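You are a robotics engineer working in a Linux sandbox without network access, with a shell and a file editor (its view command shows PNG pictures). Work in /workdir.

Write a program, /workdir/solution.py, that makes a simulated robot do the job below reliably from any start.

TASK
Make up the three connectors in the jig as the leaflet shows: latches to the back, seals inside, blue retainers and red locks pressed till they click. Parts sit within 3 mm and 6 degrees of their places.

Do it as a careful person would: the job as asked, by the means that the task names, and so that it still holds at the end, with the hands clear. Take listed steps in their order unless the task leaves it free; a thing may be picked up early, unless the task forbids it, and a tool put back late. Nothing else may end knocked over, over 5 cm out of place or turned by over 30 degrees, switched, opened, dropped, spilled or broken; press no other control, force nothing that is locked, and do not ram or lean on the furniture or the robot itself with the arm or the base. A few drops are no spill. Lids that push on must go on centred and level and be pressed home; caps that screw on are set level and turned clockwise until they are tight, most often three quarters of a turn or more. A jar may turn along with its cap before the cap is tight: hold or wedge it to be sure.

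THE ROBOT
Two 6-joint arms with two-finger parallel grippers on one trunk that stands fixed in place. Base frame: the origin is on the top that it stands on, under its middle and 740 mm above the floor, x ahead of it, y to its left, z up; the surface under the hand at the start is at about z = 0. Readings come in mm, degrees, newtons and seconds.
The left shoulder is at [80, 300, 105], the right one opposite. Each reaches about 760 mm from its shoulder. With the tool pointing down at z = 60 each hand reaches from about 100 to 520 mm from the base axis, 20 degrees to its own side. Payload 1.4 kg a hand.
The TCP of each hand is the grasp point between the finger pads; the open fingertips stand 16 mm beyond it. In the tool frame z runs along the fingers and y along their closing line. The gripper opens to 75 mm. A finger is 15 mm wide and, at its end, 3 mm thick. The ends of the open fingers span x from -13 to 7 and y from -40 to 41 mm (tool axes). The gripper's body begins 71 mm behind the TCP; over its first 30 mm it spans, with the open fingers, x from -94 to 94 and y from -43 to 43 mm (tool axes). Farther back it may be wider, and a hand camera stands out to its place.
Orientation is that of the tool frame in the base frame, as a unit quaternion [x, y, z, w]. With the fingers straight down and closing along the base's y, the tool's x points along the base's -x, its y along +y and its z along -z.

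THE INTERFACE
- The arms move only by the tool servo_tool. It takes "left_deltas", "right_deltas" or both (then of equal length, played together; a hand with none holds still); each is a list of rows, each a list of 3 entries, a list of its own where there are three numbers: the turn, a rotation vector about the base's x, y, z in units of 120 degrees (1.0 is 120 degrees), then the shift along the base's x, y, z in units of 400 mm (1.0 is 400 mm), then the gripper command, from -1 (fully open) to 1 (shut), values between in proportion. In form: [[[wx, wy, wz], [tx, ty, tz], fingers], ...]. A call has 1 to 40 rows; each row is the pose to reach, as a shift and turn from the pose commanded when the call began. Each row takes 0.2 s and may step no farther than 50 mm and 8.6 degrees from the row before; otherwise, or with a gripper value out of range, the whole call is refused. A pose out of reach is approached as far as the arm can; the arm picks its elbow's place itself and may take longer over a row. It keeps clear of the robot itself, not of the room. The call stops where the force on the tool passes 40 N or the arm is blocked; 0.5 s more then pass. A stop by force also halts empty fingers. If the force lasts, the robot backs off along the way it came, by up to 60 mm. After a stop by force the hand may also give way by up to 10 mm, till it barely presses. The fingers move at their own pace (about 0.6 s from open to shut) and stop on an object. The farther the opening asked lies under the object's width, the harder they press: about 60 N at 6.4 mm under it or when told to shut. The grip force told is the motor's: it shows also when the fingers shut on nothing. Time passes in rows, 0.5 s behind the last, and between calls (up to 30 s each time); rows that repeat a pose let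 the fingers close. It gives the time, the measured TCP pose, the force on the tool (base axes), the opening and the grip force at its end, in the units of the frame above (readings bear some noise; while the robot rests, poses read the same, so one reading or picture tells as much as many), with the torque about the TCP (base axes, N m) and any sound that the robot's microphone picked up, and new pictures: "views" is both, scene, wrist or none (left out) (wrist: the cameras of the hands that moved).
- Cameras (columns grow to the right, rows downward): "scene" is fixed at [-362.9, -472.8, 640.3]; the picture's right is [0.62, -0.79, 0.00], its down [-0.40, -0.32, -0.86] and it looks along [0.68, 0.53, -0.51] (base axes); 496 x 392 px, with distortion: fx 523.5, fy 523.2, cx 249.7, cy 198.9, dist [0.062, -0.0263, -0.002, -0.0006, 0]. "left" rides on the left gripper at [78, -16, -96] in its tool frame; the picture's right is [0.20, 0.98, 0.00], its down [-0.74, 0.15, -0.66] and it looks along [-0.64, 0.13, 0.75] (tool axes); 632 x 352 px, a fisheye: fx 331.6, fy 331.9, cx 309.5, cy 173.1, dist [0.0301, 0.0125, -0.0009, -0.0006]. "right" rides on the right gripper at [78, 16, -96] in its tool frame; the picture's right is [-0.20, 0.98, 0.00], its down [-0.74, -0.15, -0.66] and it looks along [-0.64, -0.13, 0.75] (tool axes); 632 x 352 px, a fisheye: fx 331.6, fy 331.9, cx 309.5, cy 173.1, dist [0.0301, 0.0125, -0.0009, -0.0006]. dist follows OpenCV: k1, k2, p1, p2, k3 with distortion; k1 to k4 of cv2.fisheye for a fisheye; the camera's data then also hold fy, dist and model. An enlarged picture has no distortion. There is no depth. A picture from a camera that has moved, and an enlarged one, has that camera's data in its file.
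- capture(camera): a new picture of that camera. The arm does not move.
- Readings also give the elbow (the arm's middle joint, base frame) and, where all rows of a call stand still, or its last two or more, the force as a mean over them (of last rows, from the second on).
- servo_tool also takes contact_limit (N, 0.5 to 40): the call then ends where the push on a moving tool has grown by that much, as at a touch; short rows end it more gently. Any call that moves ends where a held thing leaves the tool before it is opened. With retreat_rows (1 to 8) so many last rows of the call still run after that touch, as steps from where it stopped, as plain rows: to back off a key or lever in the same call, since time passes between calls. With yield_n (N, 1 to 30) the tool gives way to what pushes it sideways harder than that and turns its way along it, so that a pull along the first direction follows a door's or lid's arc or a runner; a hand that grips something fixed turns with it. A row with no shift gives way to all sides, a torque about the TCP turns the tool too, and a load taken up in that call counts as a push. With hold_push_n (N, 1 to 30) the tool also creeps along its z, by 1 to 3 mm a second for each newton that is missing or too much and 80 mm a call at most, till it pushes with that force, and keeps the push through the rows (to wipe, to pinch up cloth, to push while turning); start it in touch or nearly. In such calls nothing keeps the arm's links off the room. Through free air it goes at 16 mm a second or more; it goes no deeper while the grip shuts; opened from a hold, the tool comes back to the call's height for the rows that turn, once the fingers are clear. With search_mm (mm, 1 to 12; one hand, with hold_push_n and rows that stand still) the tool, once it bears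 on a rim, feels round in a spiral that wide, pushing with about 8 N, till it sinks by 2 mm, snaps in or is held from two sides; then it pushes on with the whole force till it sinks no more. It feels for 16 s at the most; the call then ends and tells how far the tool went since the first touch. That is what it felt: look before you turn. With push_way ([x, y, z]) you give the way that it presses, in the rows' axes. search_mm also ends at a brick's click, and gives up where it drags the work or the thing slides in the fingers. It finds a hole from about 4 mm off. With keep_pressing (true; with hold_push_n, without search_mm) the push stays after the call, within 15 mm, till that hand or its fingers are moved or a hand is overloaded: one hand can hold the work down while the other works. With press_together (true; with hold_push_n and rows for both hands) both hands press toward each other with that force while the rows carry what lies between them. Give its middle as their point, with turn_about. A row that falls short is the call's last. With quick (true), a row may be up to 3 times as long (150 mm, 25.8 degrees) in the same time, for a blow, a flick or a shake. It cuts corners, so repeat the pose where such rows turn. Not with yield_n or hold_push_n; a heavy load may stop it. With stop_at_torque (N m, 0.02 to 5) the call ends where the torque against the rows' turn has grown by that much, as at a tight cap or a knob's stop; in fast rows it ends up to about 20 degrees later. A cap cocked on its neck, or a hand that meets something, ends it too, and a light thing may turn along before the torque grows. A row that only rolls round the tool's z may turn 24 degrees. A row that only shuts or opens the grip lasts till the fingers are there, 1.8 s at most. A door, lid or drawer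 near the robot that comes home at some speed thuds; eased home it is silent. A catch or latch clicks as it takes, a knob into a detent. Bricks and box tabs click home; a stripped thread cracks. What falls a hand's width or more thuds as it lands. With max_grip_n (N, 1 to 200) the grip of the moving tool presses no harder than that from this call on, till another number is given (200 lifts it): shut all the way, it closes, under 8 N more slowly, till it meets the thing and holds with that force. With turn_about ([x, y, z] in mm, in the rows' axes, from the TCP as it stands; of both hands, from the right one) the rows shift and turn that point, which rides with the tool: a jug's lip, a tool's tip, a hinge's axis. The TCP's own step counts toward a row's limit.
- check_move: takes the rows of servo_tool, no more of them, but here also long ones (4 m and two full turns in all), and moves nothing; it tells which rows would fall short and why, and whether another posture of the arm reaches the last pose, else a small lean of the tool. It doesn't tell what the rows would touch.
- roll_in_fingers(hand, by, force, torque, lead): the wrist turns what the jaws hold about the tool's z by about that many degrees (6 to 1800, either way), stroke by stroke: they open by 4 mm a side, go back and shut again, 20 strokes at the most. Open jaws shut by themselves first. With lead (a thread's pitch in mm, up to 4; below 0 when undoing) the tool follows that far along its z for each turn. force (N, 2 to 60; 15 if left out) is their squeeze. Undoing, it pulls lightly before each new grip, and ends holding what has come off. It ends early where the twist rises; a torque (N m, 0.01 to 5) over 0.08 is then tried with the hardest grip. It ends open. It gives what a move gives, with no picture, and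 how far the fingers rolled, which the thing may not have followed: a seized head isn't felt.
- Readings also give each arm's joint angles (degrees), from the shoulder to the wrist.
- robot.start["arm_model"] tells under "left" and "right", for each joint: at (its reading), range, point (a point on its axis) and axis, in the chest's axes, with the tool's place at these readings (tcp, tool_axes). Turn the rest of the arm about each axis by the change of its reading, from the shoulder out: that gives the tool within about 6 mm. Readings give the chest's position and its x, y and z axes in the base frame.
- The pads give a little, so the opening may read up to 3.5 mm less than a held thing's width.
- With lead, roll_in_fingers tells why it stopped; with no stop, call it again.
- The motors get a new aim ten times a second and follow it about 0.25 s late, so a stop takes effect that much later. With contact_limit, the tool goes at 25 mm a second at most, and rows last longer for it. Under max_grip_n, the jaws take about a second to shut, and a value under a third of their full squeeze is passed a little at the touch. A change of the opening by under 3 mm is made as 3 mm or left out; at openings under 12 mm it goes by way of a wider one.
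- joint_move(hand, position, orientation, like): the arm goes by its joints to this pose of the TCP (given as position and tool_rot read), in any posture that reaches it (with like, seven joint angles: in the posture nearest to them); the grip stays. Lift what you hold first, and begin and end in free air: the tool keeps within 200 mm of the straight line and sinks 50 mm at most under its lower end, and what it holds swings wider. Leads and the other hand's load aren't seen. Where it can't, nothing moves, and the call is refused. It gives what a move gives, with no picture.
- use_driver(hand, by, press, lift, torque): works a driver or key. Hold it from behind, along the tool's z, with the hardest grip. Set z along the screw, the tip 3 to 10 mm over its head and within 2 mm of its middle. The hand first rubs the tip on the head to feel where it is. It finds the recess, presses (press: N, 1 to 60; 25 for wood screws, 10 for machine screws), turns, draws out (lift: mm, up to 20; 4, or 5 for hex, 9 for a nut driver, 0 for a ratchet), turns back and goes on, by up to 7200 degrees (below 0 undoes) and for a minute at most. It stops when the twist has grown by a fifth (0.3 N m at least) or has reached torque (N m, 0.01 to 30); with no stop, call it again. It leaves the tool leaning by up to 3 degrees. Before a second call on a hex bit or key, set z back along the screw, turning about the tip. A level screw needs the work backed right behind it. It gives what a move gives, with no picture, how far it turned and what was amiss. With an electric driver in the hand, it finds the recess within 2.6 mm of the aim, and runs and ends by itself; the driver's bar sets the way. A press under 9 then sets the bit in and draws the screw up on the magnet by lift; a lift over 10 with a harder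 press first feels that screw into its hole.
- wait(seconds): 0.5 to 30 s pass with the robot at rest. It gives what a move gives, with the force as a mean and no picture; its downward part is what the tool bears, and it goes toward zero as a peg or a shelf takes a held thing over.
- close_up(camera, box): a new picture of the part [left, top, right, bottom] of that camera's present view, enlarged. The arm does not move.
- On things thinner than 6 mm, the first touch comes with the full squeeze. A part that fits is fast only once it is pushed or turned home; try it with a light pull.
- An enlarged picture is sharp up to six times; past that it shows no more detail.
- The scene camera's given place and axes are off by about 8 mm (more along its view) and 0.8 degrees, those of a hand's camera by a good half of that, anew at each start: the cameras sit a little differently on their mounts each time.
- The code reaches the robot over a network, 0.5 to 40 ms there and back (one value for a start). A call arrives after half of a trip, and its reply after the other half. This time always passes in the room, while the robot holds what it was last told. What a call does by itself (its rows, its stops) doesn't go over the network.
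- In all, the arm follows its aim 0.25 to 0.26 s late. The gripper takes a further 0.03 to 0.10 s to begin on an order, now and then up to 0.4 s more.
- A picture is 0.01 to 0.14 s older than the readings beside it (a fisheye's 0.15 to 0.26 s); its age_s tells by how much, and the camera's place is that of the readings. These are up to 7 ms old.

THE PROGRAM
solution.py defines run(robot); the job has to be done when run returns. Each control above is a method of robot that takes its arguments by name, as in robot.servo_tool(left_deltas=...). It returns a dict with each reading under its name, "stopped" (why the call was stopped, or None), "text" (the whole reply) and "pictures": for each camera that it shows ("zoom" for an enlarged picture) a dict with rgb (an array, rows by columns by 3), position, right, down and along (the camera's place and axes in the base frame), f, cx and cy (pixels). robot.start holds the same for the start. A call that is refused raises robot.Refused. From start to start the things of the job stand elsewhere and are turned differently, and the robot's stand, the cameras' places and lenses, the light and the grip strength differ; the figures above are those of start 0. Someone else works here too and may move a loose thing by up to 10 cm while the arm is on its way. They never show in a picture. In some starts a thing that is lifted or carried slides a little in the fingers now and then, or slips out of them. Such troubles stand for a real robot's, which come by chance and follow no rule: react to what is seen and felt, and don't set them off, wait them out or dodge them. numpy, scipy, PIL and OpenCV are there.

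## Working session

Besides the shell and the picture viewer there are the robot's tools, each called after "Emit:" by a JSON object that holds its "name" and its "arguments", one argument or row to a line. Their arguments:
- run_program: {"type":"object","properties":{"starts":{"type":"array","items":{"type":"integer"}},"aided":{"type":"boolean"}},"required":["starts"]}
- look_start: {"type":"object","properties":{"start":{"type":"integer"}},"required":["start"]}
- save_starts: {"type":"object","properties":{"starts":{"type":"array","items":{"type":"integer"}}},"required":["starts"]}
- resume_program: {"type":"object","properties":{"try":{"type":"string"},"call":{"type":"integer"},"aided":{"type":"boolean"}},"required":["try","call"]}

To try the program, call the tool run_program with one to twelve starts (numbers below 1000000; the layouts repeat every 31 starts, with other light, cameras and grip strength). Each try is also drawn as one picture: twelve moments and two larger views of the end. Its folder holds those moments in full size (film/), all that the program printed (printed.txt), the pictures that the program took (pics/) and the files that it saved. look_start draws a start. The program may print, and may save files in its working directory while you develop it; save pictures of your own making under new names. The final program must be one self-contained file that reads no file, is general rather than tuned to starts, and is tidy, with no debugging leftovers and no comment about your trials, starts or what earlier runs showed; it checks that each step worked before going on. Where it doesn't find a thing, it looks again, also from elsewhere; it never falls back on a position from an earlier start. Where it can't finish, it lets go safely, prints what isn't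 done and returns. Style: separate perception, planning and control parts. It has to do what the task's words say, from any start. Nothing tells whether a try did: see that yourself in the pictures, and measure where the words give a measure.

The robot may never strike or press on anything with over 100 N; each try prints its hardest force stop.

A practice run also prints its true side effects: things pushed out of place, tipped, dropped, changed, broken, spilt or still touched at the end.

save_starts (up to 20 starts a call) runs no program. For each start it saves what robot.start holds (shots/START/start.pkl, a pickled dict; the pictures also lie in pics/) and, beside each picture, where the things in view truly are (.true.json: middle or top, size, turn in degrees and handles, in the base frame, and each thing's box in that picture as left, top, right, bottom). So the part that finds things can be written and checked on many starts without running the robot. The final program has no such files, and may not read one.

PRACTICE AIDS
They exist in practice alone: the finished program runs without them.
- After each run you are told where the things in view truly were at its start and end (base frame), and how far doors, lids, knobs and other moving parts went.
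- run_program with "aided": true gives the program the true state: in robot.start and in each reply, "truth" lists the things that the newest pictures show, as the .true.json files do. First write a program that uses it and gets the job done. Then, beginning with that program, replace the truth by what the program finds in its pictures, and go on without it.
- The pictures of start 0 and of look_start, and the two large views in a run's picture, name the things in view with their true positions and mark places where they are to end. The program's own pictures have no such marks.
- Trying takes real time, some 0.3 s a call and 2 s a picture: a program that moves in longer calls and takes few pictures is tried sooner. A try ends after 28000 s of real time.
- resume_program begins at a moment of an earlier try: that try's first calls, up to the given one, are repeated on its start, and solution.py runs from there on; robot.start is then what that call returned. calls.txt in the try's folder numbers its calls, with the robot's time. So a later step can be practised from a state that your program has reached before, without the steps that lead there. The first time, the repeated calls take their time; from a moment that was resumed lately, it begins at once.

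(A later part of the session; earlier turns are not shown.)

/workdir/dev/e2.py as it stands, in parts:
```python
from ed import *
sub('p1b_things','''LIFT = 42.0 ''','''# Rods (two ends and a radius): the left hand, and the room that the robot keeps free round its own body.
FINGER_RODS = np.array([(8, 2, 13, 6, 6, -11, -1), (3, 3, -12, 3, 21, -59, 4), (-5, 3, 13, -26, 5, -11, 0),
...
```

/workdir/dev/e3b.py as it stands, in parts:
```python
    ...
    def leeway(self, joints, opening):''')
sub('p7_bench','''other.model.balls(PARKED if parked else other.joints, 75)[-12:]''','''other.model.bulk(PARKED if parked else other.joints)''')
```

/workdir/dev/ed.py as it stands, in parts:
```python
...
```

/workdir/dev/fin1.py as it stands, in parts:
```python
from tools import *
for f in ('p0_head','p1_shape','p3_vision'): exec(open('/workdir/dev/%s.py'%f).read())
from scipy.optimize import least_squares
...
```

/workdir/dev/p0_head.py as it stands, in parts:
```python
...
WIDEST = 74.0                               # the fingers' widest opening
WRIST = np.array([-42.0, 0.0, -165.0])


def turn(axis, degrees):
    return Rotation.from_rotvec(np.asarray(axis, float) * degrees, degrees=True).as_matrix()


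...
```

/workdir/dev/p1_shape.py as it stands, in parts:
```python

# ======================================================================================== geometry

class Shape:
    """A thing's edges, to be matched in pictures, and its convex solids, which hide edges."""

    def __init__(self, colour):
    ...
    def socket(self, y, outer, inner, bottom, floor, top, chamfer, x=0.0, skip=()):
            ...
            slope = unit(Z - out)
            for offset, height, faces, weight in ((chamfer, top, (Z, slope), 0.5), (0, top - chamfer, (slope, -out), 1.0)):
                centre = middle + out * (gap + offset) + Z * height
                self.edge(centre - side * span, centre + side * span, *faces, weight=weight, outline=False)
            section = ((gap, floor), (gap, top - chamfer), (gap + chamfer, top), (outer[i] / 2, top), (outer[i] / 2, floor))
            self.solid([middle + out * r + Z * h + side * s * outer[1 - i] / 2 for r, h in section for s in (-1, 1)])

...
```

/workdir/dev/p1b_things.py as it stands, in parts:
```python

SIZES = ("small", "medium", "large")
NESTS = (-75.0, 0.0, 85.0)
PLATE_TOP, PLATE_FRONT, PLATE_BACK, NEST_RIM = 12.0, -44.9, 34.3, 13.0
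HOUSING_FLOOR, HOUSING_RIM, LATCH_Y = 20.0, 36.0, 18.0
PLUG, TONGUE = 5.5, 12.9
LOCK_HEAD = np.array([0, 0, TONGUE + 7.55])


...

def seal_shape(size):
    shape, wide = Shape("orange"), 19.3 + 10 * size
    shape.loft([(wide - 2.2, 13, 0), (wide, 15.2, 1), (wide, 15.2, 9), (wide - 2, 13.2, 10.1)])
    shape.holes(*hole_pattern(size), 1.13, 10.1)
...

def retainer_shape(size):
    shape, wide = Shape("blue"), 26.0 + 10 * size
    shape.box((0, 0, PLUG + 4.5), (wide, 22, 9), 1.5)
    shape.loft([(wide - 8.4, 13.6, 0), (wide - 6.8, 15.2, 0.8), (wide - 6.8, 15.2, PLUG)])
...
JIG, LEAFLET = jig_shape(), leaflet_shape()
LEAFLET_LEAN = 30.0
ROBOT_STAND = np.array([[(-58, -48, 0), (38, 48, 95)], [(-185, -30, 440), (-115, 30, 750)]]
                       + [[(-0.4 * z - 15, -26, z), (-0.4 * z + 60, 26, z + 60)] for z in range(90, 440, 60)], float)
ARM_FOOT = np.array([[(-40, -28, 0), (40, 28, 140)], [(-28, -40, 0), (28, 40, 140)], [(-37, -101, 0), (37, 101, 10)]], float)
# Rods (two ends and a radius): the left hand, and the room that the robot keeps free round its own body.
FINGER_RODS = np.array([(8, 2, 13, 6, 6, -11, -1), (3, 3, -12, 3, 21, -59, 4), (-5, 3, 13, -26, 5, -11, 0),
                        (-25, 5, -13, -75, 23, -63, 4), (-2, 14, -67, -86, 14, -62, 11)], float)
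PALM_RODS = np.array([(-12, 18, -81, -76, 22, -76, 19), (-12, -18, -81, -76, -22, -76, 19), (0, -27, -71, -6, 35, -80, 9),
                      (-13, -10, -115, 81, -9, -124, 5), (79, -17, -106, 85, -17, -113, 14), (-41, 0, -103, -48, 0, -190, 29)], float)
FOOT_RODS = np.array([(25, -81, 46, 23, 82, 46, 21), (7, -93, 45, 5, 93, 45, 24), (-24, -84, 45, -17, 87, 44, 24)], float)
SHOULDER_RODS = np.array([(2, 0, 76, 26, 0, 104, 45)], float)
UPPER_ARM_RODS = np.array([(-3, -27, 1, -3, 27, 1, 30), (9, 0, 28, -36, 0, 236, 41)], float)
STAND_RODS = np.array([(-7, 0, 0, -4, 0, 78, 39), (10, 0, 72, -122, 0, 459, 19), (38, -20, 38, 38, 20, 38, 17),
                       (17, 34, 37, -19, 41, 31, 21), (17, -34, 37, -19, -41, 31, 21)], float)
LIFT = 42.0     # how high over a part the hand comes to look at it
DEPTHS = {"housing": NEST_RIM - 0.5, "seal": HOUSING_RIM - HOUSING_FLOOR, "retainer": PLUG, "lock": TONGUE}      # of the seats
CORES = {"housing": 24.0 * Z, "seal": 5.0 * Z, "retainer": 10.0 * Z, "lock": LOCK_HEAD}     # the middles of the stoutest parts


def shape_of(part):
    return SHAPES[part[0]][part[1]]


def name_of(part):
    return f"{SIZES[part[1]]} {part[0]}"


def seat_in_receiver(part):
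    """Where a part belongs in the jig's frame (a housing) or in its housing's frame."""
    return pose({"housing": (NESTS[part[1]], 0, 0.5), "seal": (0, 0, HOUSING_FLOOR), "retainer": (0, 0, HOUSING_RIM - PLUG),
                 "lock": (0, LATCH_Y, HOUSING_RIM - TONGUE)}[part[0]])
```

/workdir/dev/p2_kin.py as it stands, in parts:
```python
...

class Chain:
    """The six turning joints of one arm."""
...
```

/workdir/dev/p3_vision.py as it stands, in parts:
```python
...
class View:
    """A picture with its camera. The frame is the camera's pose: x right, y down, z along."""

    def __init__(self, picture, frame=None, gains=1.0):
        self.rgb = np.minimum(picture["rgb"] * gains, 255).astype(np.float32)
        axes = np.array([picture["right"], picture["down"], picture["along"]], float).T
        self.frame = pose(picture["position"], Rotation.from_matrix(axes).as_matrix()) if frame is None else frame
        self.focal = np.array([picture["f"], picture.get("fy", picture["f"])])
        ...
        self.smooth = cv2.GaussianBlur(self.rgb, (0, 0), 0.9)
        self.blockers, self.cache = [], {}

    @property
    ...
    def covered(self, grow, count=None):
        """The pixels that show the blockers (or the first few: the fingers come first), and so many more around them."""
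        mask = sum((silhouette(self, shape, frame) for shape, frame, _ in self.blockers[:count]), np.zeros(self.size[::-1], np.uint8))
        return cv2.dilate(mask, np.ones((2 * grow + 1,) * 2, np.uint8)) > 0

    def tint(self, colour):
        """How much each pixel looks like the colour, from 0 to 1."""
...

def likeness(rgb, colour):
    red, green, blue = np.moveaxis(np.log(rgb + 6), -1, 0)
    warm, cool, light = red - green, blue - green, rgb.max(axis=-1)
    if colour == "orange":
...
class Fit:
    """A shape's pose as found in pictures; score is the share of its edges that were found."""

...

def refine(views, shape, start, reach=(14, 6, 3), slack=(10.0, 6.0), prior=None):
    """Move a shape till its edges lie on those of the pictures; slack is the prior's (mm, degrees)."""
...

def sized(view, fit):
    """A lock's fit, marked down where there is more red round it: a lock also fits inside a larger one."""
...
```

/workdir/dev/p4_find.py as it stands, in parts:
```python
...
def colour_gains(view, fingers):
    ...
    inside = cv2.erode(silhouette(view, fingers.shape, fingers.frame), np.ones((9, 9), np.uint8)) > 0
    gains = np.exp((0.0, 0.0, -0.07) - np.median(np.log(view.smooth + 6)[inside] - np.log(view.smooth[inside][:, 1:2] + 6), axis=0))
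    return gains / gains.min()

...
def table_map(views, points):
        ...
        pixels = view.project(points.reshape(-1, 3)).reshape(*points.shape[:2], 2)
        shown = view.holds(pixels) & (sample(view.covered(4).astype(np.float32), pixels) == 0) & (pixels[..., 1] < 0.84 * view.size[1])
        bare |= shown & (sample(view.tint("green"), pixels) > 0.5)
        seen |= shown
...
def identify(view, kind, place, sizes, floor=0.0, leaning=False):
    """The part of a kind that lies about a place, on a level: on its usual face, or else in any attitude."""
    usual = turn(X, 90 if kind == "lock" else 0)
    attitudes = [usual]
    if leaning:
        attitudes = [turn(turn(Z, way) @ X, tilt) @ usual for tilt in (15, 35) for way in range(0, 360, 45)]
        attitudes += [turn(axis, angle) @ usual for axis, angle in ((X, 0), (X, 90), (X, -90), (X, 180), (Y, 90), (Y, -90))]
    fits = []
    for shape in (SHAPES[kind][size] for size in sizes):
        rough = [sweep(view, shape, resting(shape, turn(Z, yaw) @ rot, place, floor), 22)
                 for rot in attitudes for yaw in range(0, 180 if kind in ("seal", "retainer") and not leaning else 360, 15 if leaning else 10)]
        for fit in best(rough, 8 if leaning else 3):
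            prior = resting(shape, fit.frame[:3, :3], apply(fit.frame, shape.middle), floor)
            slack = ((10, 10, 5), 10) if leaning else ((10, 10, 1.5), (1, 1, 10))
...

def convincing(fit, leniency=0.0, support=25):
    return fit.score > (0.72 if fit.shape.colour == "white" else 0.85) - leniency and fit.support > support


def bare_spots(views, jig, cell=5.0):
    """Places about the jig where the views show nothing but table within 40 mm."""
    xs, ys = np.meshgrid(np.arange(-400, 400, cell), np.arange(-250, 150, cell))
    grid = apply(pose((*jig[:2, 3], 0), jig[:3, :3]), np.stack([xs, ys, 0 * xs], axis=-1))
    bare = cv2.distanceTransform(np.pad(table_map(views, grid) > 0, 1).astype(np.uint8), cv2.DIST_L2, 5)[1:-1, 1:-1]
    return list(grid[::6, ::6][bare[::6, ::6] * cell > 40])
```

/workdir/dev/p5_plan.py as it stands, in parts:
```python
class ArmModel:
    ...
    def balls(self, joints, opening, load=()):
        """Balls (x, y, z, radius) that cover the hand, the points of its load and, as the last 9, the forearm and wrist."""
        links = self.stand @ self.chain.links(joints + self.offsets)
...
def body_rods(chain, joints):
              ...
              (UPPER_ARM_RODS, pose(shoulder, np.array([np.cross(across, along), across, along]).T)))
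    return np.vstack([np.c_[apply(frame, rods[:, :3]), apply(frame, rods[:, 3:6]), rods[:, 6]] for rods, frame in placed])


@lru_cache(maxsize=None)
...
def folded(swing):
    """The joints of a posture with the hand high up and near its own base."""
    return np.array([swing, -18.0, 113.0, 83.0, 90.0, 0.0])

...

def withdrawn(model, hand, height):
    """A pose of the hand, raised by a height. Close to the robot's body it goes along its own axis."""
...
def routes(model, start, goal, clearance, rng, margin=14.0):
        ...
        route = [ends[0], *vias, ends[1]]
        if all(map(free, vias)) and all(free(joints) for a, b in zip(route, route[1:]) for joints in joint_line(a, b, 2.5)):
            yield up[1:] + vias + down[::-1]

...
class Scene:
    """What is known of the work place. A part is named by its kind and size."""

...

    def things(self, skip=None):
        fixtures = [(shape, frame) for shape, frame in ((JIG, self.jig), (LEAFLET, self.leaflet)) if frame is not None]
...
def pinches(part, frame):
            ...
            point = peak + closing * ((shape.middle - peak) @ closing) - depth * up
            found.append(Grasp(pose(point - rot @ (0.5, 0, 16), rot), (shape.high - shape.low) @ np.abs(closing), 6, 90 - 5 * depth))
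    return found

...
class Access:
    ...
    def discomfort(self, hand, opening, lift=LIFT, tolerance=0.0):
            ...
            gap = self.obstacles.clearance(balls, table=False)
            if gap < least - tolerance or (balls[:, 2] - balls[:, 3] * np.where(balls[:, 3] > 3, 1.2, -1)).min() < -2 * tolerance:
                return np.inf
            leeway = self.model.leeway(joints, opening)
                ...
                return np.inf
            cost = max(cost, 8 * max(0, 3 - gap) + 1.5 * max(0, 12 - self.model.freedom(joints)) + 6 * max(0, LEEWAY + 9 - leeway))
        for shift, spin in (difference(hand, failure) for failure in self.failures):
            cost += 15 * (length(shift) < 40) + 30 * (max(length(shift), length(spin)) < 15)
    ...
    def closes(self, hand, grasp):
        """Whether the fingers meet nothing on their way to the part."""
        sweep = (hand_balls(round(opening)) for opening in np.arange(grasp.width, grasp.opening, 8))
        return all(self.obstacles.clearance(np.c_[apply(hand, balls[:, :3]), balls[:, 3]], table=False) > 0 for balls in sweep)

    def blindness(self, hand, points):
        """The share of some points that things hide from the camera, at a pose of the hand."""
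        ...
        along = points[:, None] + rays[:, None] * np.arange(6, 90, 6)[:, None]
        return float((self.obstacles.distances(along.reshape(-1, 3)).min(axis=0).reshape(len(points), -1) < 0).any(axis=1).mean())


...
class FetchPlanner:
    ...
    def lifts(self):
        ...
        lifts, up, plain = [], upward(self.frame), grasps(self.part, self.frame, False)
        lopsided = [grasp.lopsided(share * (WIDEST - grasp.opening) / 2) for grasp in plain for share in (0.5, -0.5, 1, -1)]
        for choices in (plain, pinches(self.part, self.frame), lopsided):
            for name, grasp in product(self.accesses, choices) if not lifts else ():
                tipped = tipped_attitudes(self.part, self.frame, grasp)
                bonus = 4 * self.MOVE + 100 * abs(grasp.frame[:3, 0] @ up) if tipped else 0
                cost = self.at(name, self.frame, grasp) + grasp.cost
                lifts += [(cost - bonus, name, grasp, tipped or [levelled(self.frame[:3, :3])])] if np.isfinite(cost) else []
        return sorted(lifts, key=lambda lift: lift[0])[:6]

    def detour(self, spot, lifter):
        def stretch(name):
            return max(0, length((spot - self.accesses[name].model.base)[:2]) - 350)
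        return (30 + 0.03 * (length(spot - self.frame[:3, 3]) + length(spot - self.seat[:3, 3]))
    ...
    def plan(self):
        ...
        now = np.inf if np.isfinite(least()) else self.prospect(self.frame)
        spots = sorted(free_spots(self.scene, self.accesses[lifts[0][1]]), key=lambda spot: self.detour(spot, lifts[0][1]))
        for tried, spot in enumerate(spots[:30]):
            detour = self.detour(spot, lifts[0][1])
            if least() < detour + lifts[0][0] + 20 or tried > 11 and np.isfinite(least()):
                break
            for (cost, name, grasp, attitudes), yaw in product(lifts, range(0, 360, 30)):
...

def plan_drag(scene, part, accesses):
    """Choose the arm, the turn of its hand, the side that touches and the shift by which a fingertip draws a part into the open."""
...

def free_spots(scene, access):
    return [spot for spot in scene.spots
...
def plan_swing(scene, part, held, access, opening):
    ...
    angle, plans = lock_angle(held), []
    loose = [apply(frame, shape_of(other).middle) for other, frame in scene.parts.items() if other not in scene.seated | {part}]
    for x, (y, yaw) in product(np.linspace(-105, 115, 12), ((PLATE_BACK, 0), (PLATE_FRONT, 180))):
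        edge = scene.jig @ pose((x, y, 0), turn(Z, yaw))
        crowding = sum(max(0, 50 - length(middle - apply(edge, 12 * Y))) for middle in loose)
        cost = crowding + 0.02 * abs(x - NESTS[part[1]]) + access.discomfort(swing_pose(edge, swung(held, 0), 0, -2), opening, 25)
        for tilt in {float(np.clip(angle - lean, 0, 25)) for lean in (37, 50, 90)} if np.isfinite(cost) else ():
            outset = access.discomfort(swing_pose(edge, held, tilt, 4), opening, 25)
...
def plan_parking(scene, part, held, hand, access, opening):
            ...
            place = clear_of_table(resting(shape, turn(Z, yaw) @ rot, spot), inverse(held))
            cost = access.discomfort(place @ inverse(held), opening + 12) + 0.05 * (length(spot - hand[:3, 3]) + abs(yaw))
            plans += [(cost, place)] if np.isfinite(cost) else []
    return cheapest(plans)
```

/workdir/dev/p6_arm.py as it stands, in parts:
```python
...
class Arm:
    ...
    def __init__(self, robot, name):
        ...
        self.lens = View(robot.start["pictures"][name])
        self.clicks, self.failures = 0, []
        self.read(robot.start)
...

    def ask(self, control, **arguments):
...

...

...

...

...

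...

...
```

```bash
cd /workdir/dev; cat > e5.py <<'EOF'
from ed import *
# ---------------- geometry
sub('p1_shape','''            for offset, height, faces, weight in ((chamfer, top, (Z, slope), 0.5), (0, top - chamfer, (slope, -out), 1.0)):
''','''            lips = (chamfer, top, (Z, slope), 0.5), (0, top - chamfer, (slope, -out), 1.0)
            for offset, height, faces, weight in lips:
''')
sub('p1_shape','''            section = ((gap, floor), (gap, top - chamfer), (gap + chamfer, top), (outer[i] / 2, top), (outer[i] / 2, floor))
''','''            wall = outer[i] / 2
            section = (gap, floor), (gap, top - chamfer), (gap + chamfer, top), (wall, top), (wall, floor)
''')
sub('p1b_things','''SIZES = ("small", "medium", "large")
NESTS = (-75.0, 0.0, 85.0)
PLATE_TOP, PLATE_FRONT, PLATE_BACK, NEST_RIM = 12.0, -44.9, 34.3, 13.0
HOUSING_FLOOR, HOUSING_RIM, LATCH_Y = 20.0, 36.0, 18.0
PLUG, TONGUE = 5.5, 12.9
LOCK_HEAD = np.array([0, 0, TONGUE + 7.55])
''','''SIZES = ("small", "medium", "large")
NESTS = (-75.0, 0.0, 85.0)      # the places of the nests along the jig
PLATE_TOP, PLATE_FRONT, PLATE_BACK, NEST_RIM = 12.0, -44.9, 34.3, 13.0
HOUSING_FLOOR, HOUSING_RIM, LATCH_Y = 20.0, 36.0, 18.0
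PLUG, TONGUE = 5.5, 12.9        # the lengths by which a retainer and a lock enter the housing
LOCK_HEAD = np.array([0, 0, TONGUE + 7.55])
''')
sub('p1b_things','''def seal_shape(size):
''','''def seal_shape(size):
    """The origin is under the middle."""
''')
sub('p1b_things','''def retainer_shape(size):
''','''def retainer_shape(size):
    """The origin is under the middle of the plug."""
''')
between('p1b_things','LEAFLET_LEAN = 30.0','def shape_of','''LEAFLET_LEAN = 30.0

# How deep each kind of part goes into its seat, and the middle of its stoutest piece.
DEPTHS = {"housing": NEST_RIM - 0.5, "seal": HOUSING_RIM - HOUSING_FLOOR, "retainer": PLUG, "lock": TONGUE}
CORES = {"housing": 24.0 * Z, "seal": 5.0 * Z, "retainer": 10.0 * Z, "lock": LOCK_HEAD}

# Boxes (two corners) round the robot's stand and round the foot of an arm.
ROBOT_STAND = np.array([[(-58, -48, 0), (38, 48, 95)], [(-185, -30, 440), (-115, 30, 750)]]
                       + [[(-0.4 * z - 15, -26, z), (-0.4 * z + 60, 26, z + 60)] for z in range(90, 440, 60)], float)
ARM_FOOT = np.array([[(-40, -28, 0), (40, 28, 140)], [(-28, -40, 0), (28, 40, 140)],
                     [(-37, -101, 0), (37, 101, 10)]], float)

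# Rods (two ends and a radius): the left hand, and the room that the robot keeps free round its own body.
FINGER_RODS = np.array([(8, 2, 13, 6, 6, -11, -1), (3, 3, -12, 3, 21, -59, 4), (-5, 3, 13, -26, 5, -11, 0),
                        (-25, 5, -13, -75, 23, -63, 4), (-2, 14, -67, -86, 14, -62, 11)], float)
PALM_RODS = np.array([(-12, 18, -81, -76, 22, -76, 19), (-12, -18, -81, -76, -22, -76, 19),
                      (0, -27, -71, -6, 35, -80, 9), (-13, -10, -115, 81, -9, -124, 5),
                      (79, -17, -106, 85, -17, -113, 14), (-41, 0, -103, -48, 0, -190, 29)], float)
FOOT_RODS = np.array([(25, -81, 46, 23, 82, 46, 21), (7, -93, 45, 5, 93, 45, 24),
                      (-24, -84, 45, -17, 87, 44, 24)], float)
SHOULDER_RODS = np.array([(2, 0, 76, 26, 0, 104, 45)], float)
UPPER_ARM_RODS = np.array([(-3, -27, 1, -3, 27, 1, 30), (9, 0, 28, -36, 0, 236, 41)], float)
STAND_RODS = np.array([(-7, 0, 0, -4, 0, 78, 39), (10, 0, 72, -122, 0, 459, 19), (38, -20, 38, 38, 20, 38, 17),
                       (17, 34, 37, -19, 41, 31, 21), (17, -34, 37, -19, -41, 31, 21)], float)


''')
sub('p1b_things','''def shape_of(part):
''','''def shape_of(part):
    """A part is named by its kind and its size."""
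''')
between('p1b_things','    return pose({"housing": (NESTS',None,'''    kind, size = part
    return pose({"housing": (NESTS[size], 0, 0.5), "seal": (0, 0, HOUSING_FLOOR),
                 "retainer": (0, 0, HOUSING_RIM - PLUG), "lock": (0, LATCH_Y, HOUSING_RIM - TONGUE)}[kind])
''')
sub('p0_head','''WRIST = np.array([-42.0, 0.0, -165.0])
''','''WRIST = np.array([-42.0, 0.0, -165.0])      # about where the wrist's axes meet
''')
sub('p0_head','''

def turn(axis, degrees):''','''

# ======================================================================================== geometry

def turn(axis, degrees):''')
sub('p1_shape','''# ======================================================================================== geometry

''','')
# ---------------- perception
sub('p3_vision','''    """A picture with its camera. The frame is the camera's pose: x right, y down, z along."""

    def __init__(self, picture, frame=None, gains=1.0):''','''    """A picture with its camera. The frame is the camera's pose: x right, y down, z along.

    Blockers are things (shape, pose, margin) that may hide others; the fingers come first.
    """

    def __init__(self, picture, gains=1.0):''')
sub('p3_vision','''Rotation.from_matrix(axes).as_matrix()) if frame is None else frame''','''Rotation.from_matrix(axes).as_matrix())''')
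sub('p3_vision','''        self.blockers, self.cache = [], {}
''','''        self.joints, self.blockers, self.cache = None, [], {}
''')
sub('p3_vision','''        """The pixels that show the blockers (or the first few: the fingers come first), and so many more around them."""
        mask = sum((silhouette(self, shape, frame) for shape, frame, _ in self.blockers[:count]), np.zeros(self.size[::-1], np.uint8))
''','''        """The pixels that show the blockers, or the first few of them, and so many more around them."""
        mask = np.zeros(self.size[::-1], np.uint8)
        for shape, frame, _ in self.blockers[:count]:
            mask |= silhouette(self, shape, frame)
''')
sub('p3_vision','''def likeness(rgb, colour):
''','''def likeness(rgb, colour):
    """How much pixels look like a colour, whatever their brightness."""
''')
sub('p3_vision','''    """A shape's pose as found in pictures; score is the share of its edges that were found."""''',
 '''    """A shape's pose as found in a picture. Support counts its edges in view; score is the share that was found."""''')
between('p3_vision','def refine(views','def sized','''def refine(view, shape, start, reach, slack, prior=None):
    """Move a shape till its edges lie on those of the picture.

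    Reach tells how far, in pixels, edges are sought in each round; slack how far (mm, degrees) the prior may be off.
    """
    prior = start if prior is None else prior
    stiffness = 1 / np.concatenate([np.broadcast_to(s, 3) for s in slack]) ** 2
    frame, score, support = start, 0.0, 0.0
    for span in reach:
        outline = Outline(view, shape, frame)
        if len(outline) <= 5:
            return Fit(shape, frame)
        offsets, fitness = edge_candidates(view, outline, shape.colour, span)
        for sigma in np.geomspace(span / 2, max(span / 6, 0.7), 5):
            pivot, points = apply(frame, shape.middle), apply(frame, outline.local)
            pixels = view.project(points)
            gaps = offsets - ((pixels - outline.pixels) * outline.normal).sum(axis=1)[:, None]
            odds = fitness * np.exp(-0.5 * (gaps / sigma) ** 2)
            total = odds.sum(axis=1)
            gap = (odds * gaps).sum(axis=1) / (total + 1e-9)
            trust = 0.15 * outline.weight * total / (total + 0.15) / sigma ** 2
            rate = np.stack([((view.project(points + 0.1 * axis) - pixels) * outline.normal).sum(axis=1)
                             for axis in np.eye(3)], axis=1) / 0.1
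            jacobian = np.c_[rate, np.radians(np.cross(points - pivot, rate))]
            error = np.r_[pivot - apply(prior, shape.middle), difference(frame, prior)[1]]
            step = np.linalg.solve(np.diag(stiffness) + jacobian.T @ (jacobian * trust[:, None]),
                                   jacobian.T @ (trust * gap) - stiffness * error)
            frame = nudged(frame, step[:3], step[3:], pivot)
        near = (fitness * np.exp(-0.5 * (gaps / 1.5) ** 2)).max(axis=1)
        support = outline.weight.sum()
        score = (outline.weight * ramp(near, 0.05, 0.3)).sum() / support
    return Fit(shape, frame, score, support)


''')
for p in ('p4_find','p8_job'): sub(p,'refine([view],','refine(view,',0)
sub('p4_find','''    gains = np.exp((0.0, 0.0, -0.07) - np.median(np.log(view.smooth + 6)[inside] - np.log(view.smooth[inside][:, 1:2] + 6), axis=0))
''','''    levels = np.log(view.smooth[inside] + 6)
    gains = np.exp((0.0, 0.0, -0.07) - np.median(levels - levels[:, 1:2], axis=0))
''')
sub('p4_find','''        shown = view.holds(pixels) & (sample(view.covered(4).astype(np.float32), pixels) == 0) & (pixels[..., 1] < 0.84 * view.size[1])
''','''        shown = view.holds(pixels) & (sample(view.behind_hand(4).astype(np.float32), pixels) == 0)
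''')
sub('p3_vision','''    def tint(self, colour):''','''    def behind_hand(self, grow):
        """The covered pixels of a hand camera's wide view, with the foot of the picture, where the gripper shows."""
        hidden = self.covered(grow)
        hidden[int(0.84 * self.size[1]):] = True
        return hidden

    def tint(self, colour):''')
sub('p7_bench','''            hidden = wide.covered(3)
            hidden[int(0.84 * wide.size[1]):] = True
''','')
sub('p7_bench','(60, 4000), hidden):','(60, 4000), wide.behind_hand(3)):')
between('p4_find','    usual = turn(X, 90 if kind','        for fit in best(rough, 8','''    usual = turn(X, 90 if kind == "lock" else 0)
    attitudes, yaws = [usual], range(0, 180 if kind in ("seal", "retainer") else 360, 10)
    if leaning:
        tumbles = (X, 0), (X, 90), (X, -90), (X, 180), (Y, 90), (Y, -90)
        leans = [(turn(Z, way) @ X, tilt) for tilt in (15, 35) for way in range(0, 360, 45)]
        attitudes, yaws = [turn(axis, angle) @ usual for axis, angle in (*leans, *tumbles)], range(0, 360, 15)
    fits = []
    for shape in (SHAPES[kind][size] for size in sizes):
        rough = [sweep(view, shape, resting(shape, turn(Z, yaw) @ rot, place, floor), 22)
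                 for rot, yaw in product(attitudes, yaws)]
''')
sub('p4_find','''def convincing(fit, leniency=0.0, support=25):
    return fit.score > (0.72 if fit.shape.colour == "white" else 0.85) - leniency and fit.support > support
''','''def convincing(fit, leniency=0.0, support=25):
    return fit.score > (0.72 if fit.shape.colour == "white" else 0.85) - leniency and fit.support > support


def find_again(view, shapes, frame, radius):
    """The fits of some shapes near the pose in which the first of them was last seen."""
    on_table, free = ((8, 8, 2.5), (1.5, 1.5, 8)), ((8, 8, 6), 8)
    for slack in (on_table, free) if lies_flat(shapes[0], frame) else (free,):
        fits = [sized(view, track(view, shape, frame, radius, slack, (-3, 0, 3), (-6, 0, 6))) for shape in shapes]
        if convincing(fits[0], support=9):
            break
    return fits


def find_held(view, part, guess, swings):
    """A part's pose between the fingers, or None. The view is posed in the hand's frame.

    Swings are angles by which the part may well have turned between the pads.
    """
    def turned(angle):
        return nudged(guess, spin=angle * Y, about=apply(guess, LOCK_HEAD) if part[0] == "lock" else PINCH)

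    shape = shape_of(part)
    fit = best(track(view, shape, turned(angle), 6, ((2, 0.7, 2), (1.5, 6, 1.5))) for angle in swings)[0]
    if not convincing(fit, support=12):
        fit = best([fit] + [track(view, shape, turned(angle), 10, ((6, 2, 6), (4, 12, 4)), (-4, 0, 4))
                            for angle in range(-60, 61, 12)])[0]
    return fit.frame if convincing(fit, 0.2) or convincing(fit, support=12) else None


def find_seated(view, part, seat):
    """The pose of a part that stands in its seat at any depth, or None. One that is cocked has to be well in."""
    shape = shape_of(part)
    level = [nudged(seat, gap * Z) for gap in np.arange(0, DEPTHS[part[0]] + 1)]
    fit = best(refine(view, shape, start, (6, 3, 3), ((0.3, 0.3, 5), 1.0)) for start in level)[0]
    if fit.score >= 0.65:
        return fit.frame
    cocked = [nudged(start, spin=tilt * start[:3, 0], about=apply(start, shape.middle))
              for start in level[::2] for tilt in (-16, 0, 16)]
    fit = best(refine(view, shape, start, (10, 6, 3, 3), ((1, 1, 5), (8, 5, 2))) for start in cocked)[0]
    sticks_out = fit.frame[2, 2] < 0.985 and apply(inverse(seat) @ fit.frame, shape.points)[:, 2].max() > 20
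    return fit.frame if convincing(fit, 0.05) and not sticks_out else None
''')
# ---------------- planning
sub('p2_kin','''class Chain:''','''LIFT = 42.0         # how high over a part the hand comes to look at it
LEEWAY = 5.0        # the least that a planned pose keeps from where the robot would refuse to go
PARKED = np.array([-35.0, -18.0, 113.0, 83.0, 90.0, 0.0])
LOOKOUTS = {"sideways": (-18, 113, 83, 90, -70), "backways": (-18, 113, 83, 90, 70),
            "ahead": (-12, 95, 83, 90, 0), "far": (12, 72, 83, 90, 0)}      # the joints after the first

# The order of work, as the leaflet shows it: the housings, the large connector, then the other two side by side.
STEPS = ([("housing", size) for size in (2, 1, 0)] + [(kind, 2) for kind in ("seal", "retainer", "lock")]
         + list(product(("seal", "retainer", "lock"), (1, 0))))


class Chain:''')
between('p5_plan','    return np.array([swing, -18.0','def withdrawn','''    return np.r_[swing, PARKED[1:]]


''')
sub('p5_plan','''"""Balls (x, y, z, radius) that cover the hand, the points of its load and, as the last 9, the forearm and wrist."""''',
 '''"""Balls (x, y, z, radius) that cover the hand, the points of its load and, as the last nine, the forearm."""''')
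sub('p5_plan','''    return np.vstack([np.c_[apply(frame, rods[:, :3]), apply(frame, rods[:, 3:6]), rods[:, 6]] for rods, frame in placed])
''','''    return np.vstack([np.c_[apply(frame, rods[:, :3]), apply(frame, rods[:, 3:6]), rods[:, 6]]
                      for rods, frame in placed])
''')
sub('p5_plan','''        if all(map(free, vias)) and all(free(joints) for a, b in zip(route, route[1:]) for joints in joint_line(a, b, 2.5)):
''','''        path = (joints for a, b in zip(route, route[1:]) for joints in joint_line(a, b, 2.5))
        if all(map(free, vias)) and all(map(free, path)):
''')
sub('p5_plan','''            found.append(Grasp(pose(point - rot @ (0.5, 0, 16), rot), (shape.high - shape.low) @ np.abs(closing), 6, 90 - 5 * depth))
''','''            width = (shape.high - shape.low) @ np.abs(closing)
            found.append(Grasp(pose(point - rot @ (0.5, 0, 16), rot), width, 6, 90 - 5 * depth))
''')
sub('p5_plan','''            if gap < least - tolerance or (balls[:, 2] - balls[:, 3] * np.where(balls[:, 3] > 3, 1.2, -1)).min() < -2 * tolerance:
''','''            over_table = (balls[:, 2] - balls[:, 3] * np.where(balls[:, 3] > 3, 1.2, -1)).min()
            if gap < least - tolerance or over_table < -2 * tolerance:
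''')
sub('p5_plan','''            cost = max(cost, 8 * max(0, 3 - gap) + 1.5 * max(0, 12 - self.model.freedom(joints)) + 6 * max(0, LEEWAY + 9 - leeway))
''','''            freedom = self.model.freedom(joints)
            cost = max(cost, 8 * max(0, 3 - gap) + 1.5 * max(0, 12 - freedom) + 6 * max(0, LEEWAY + 9 - leeway))
''')
sub('p5_plan','''        return all(self.obstacles.clearance(np.c_[apply(hand, balls[:, :3]), balls[:, 3]], table=False) > 0 for balls in sweep)
''','''        return all(self.obstacles.clearance(np.c_[apply(hand, balls[:, :3]), balls[:, 3]], table=False) > 0
                   for balls in stages)
''')
sub('p5_plan','        sweep = (hand_balls(','        stages = (hand_balls(')
sub('p5_plan','''        return float((self.obstacles.distances(along.reshape(-1, 3)).min(axis=0).reshape(len(points), -1) < 0).any(axis=1).mean())
''','''        inside = self.obstacles.distances(along.reshape(-1, 3)).min(axis=0) < 0
        return float(inside.reshape(len(points), -1).any(axis=1).mean())
''')
sub('p5_plan','''        lopsided = [grasp.lopsided(share * (WIDEST - grasp.opening) / 2) for grasp in plain for share in (0.5, -0.5, 1, -1)]
        for choices in (plain, pinches(self.part, self.frame), lopsided):
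            for name, grasp in product(self.accesses, choices) if not lifts else ():
''','''        lopsided = [grasp.lopsided(share * (WIDEST - grasp.opening) / 2)
                    for grasp in plain for share in (0.5, -0.5, 1, -1)]
        for choices in (plain, pinches(self.part, self.frame), lopsided):
            for name, grasp in product(self.accesses, choices):
''')
sub('p5_plan','''                lifts += [(cost - bonus, name, grasp, tipped or [levelled(self.frame[:3, :3])])] if np.isfinite(cost) else []
''','''                if np.isfinite(cost):
                    lifts.append((cost - bonus, name, grasp, tipped or [levelled(self.frame[:3, :3])]))
            if lifts:
                break
''')
sub('p5_plan','''        spots = sorted(free_spots(self.scene, self.accesses[lifts[0][1]]), key=lambda spot: self.detour(spot, lifts[0][1]))
        for tried, spot in enumerate(spots[:30]):
            detour = self.detour(spot, lifts[0][1])
            if least() < detour + lifts[0][0] + 20 or tried > 11 and np.isfinite(least()):
''','''        lowest, lifter = lifts[0][:2]
        spots = sorted(free_spots(self.scene, self.accesses[lifter]), key=lambda spot: self.detour(spot, lifter))
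        for tried, spot in enumerate(spots[:30]):
            detour = self.detour(spot, lifter)
            if least() < detour + lowest + 20 or tried > 11 and np.isfinite(least()):
''')
sub('p5_plan','''    def detour(self, spot, lifter):
''','''    def detour(self, spot, lifter):
        """The cost of the way by a spot on the table."""
''')
between('p5_plan','def plan_drag','def free_spots','''def drag_shifts(scene, part):
    """The best shifts (cost, shift) over the table that would bring a part into the open."""
    shape, shifts = shape_of(part), []
    index, share = shape.samples(3.0)
    points = apply(scene.parts[part], shape.a[index] + (shape.b - shape.a)[index] * share[:, None]) + 2.5 * Z
    obstacles = scene.obstacles((), part)
    for way in (turn(Z, angle) @ X for angle in range(0, 360, 15)):
        gaps = [obstacles.distances(points + way * distance).min() for distance in range(0, 65, 4)]
        for count in (6, 11, 16):
            end = points.mean(axis=0) + way * 4 * count
            nearest = min(length((end - base)[:2]) for base in scene.bases)
            cramped = max(0, 190 - length(end[:2])) + max(0, 215 - nearest) + max(0, nearest - 380)
            scraping = max(0, min(gaps[0], 2) - min(gaps[:count + 1]))
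            cost = 20 * scraping + 3 * max(0, 14 - gaps[count]) + 0.5 * cramped + 0.4 * count
            shifts.append((cost, way * 4 * count))
    return sorted(shifts, key=lambda shift: shift[0])[:8]


def plan_drag(scene, part, accesses):
    """Choose how a fingertip draws a part into the open: the arm, the hand's turn, the side that touches, the shift."""
    shape, frame = shape_of(part), scene.parts[part]
    if apply(frame, shape.points)[:, 2].min() > PLATE_TOP + NEST_RIM + 3:
        return None
    shifts, touches, plans = drag_shifts(scene, part), [], []
    for (name, access), yaw, tilt, (roll, side) in product(accesses.items(), range(0, 360, 20), (0, 20, -20, 35, -35),
                                                           ((0, 0), (20, 0), (-20, 0), (0, 1), (0, -1))):
        hand = touch_pose(part, frame, turn(Z, yaw) @ DOWN @ turn(Y, tilt) @ turn(X, roll), side)[0]
        cost = access.discomfort(hand, WIDEST * abs(side)) + 0.5 * np.hypot(tilt, roll) + 10 * abs(side)
        touches += [(cost, name, hand, side)] if np.isfinite(cost) else []
    for cost, name, hand, side in sorted(touches, key=lambda touch: touch[0])[:40]:
        access, opening = accesses[name], WIDEST * abs(side)
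        cost += 40 * access.blindness(hand, apply(frame, shape.points))
        for drawback, shift in shifts:
            way = max(access.discomfort(nudged(hand, share * shift), opening) for share in (0.3, 0.6, 1))
            plans.append((cost + drawback + way, name, hand[:3, :3], side, shift))
    return cheapest(plans)


''')
sub('p5_plan','''    loose = [apply(frame, shape_of(other).middle) for other, frame in scene.parts.items() if other not in scene.seated | {part}]
''','''    loose = [apply(frame, shape_of(other).middle) for other, frame in scene.parts.items()
             if other not in scene.seated | {part}]
''')
sub('p5_plan','''        cost = crowding + 0.02 * abs(x - NESTS[part[1]]) + access.discomfort(swing_pose(edge, swung(held, 0), 0, -2), opening, 25)
''','''        ending = access.discomfort(swing_pose(edge, swung(held, 0), 0, -2), opening, 25)
        cost = crowding + 0.02 * abs(x - NESTS[part[1]]) + ending
''')
sub('p5_plan','''            cost = access.discomfort(place @ inverse(held), opening + 12) + 0.05 * (length(spot - hand[:3, 3]) + abs(yaw))
''','''            way = length(spot - hand[:3, 3]) + abs(yaw)
            cost = access.discomfort(place @ inverse(held), opening + 12) + 0.05 * way
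''')
sub('p5_plan','''    """What is known of the work place. A part is named by its kind and size."""''',
'''    """What is known of the work place: the poses of the things, which parts are seated, and bare spots of table."""''')
sub('p5_plan','''    def things(self, skip=None):''','''    def lose(self, size):
        """Forget a housing that has left its nest, and what was seated in it."""
        for part in [part for part in self.seated if part[1] == size]:
            self.seated.remove(part)
            del self.parts[part]

    def things(self, skip=None):''')
# ---------------- control
sub('p6_arm','''            reply = self.ask("joint_move", hand=self.name, position=tool[:3, 3].tolist(), orientation=quaternion.tolist(),
                             like=np.insert(self.joints, 2, 0.0).tolist())''','''            reply = self.ask("joint_move", hand=self.name, position=tool[:3, 3].tolist(),
                             orientation=quaternion.tolist(), like=np.insert(self.joints, 2, 0.0).tolist())''')
sub('p6_arm','''        aims = [row for a, b in zip([self.aim] + aims, aims) for row in self.rows_between(a, b, 1.1)] + [aims[-1]] * hold
''','''        aims = [row for a, b in zip([self.aim] + aims, aims) for row in self.rows_between(a, b, 1.1)]
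        aims += aims[-1:] * hold
''')
sub('p6_arm','''        self.grip, self.gains, self.calibrated = -1.0, 1.0, False
''','''        self.grip, self.gains, self.calibrated = -1.0, 1.0, False
        self.load = None        # the part in the hand, and its pose there
''')
sub('p6_arm','''        self.clicks, self.failures = 0, []
''','''        self.clicks, self.failures = 0, []      # how many clicks were heard; the poses at which things went wrong
''')
sub('p6_arm','''    def rows_between(self, start, goal, pace):
''','''    def rows_between(self, start, goal, pace):
        """Postures along a line, as many as keep the tool's step at a share (pace) of the longest."""
''')
sub('p6_arm','''    def reach(self, hand, seed=None):
''','''    def reach(self, hand, seed=None):
        """The joints for a pose of the hand."""
''')
sub('p6_arm','''    def view_of(self, picture):
''','''    def view_of(self, picture):
        """A picture of the hand's camera, posed as the arm's model has it."""
''')
sub('p6_arm','def follow(self, path, pace=1.0, **options):','def follow(self, path, pace=1.0):')
sub('p6_arm','self.play(aims[1:], **options)','self.play(aims[1:])')
sub('p6_arm','def slide(self, hand, step=8.0, **options):','def slide(self, hand, pace):')
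sub('p6_arm','2 * length(spin)) / step))','2 * length(spin)) / 8))')
sub('p6_arm','self.follow(path[1:], **options)','self.follow(path[1:], pace)')
EOF
python e5.py; grep -n "slide(" p*.py
```

```text
p6_arm.py:109:    def slide(self, hand, pace):
p8_job.py:138:        arm.slide(nudged(clear_of_table(place, inverse(held)) @ inverse(held), -1.0 * Z), pace=0.2)
p8_job.py:157:            arm.slide(swing_pose(edge, held, tilt), pace=0.15)
p8_job.py:167:            arm.slide(nudged(arm.hand, 6 * back), pace=0.2)
```

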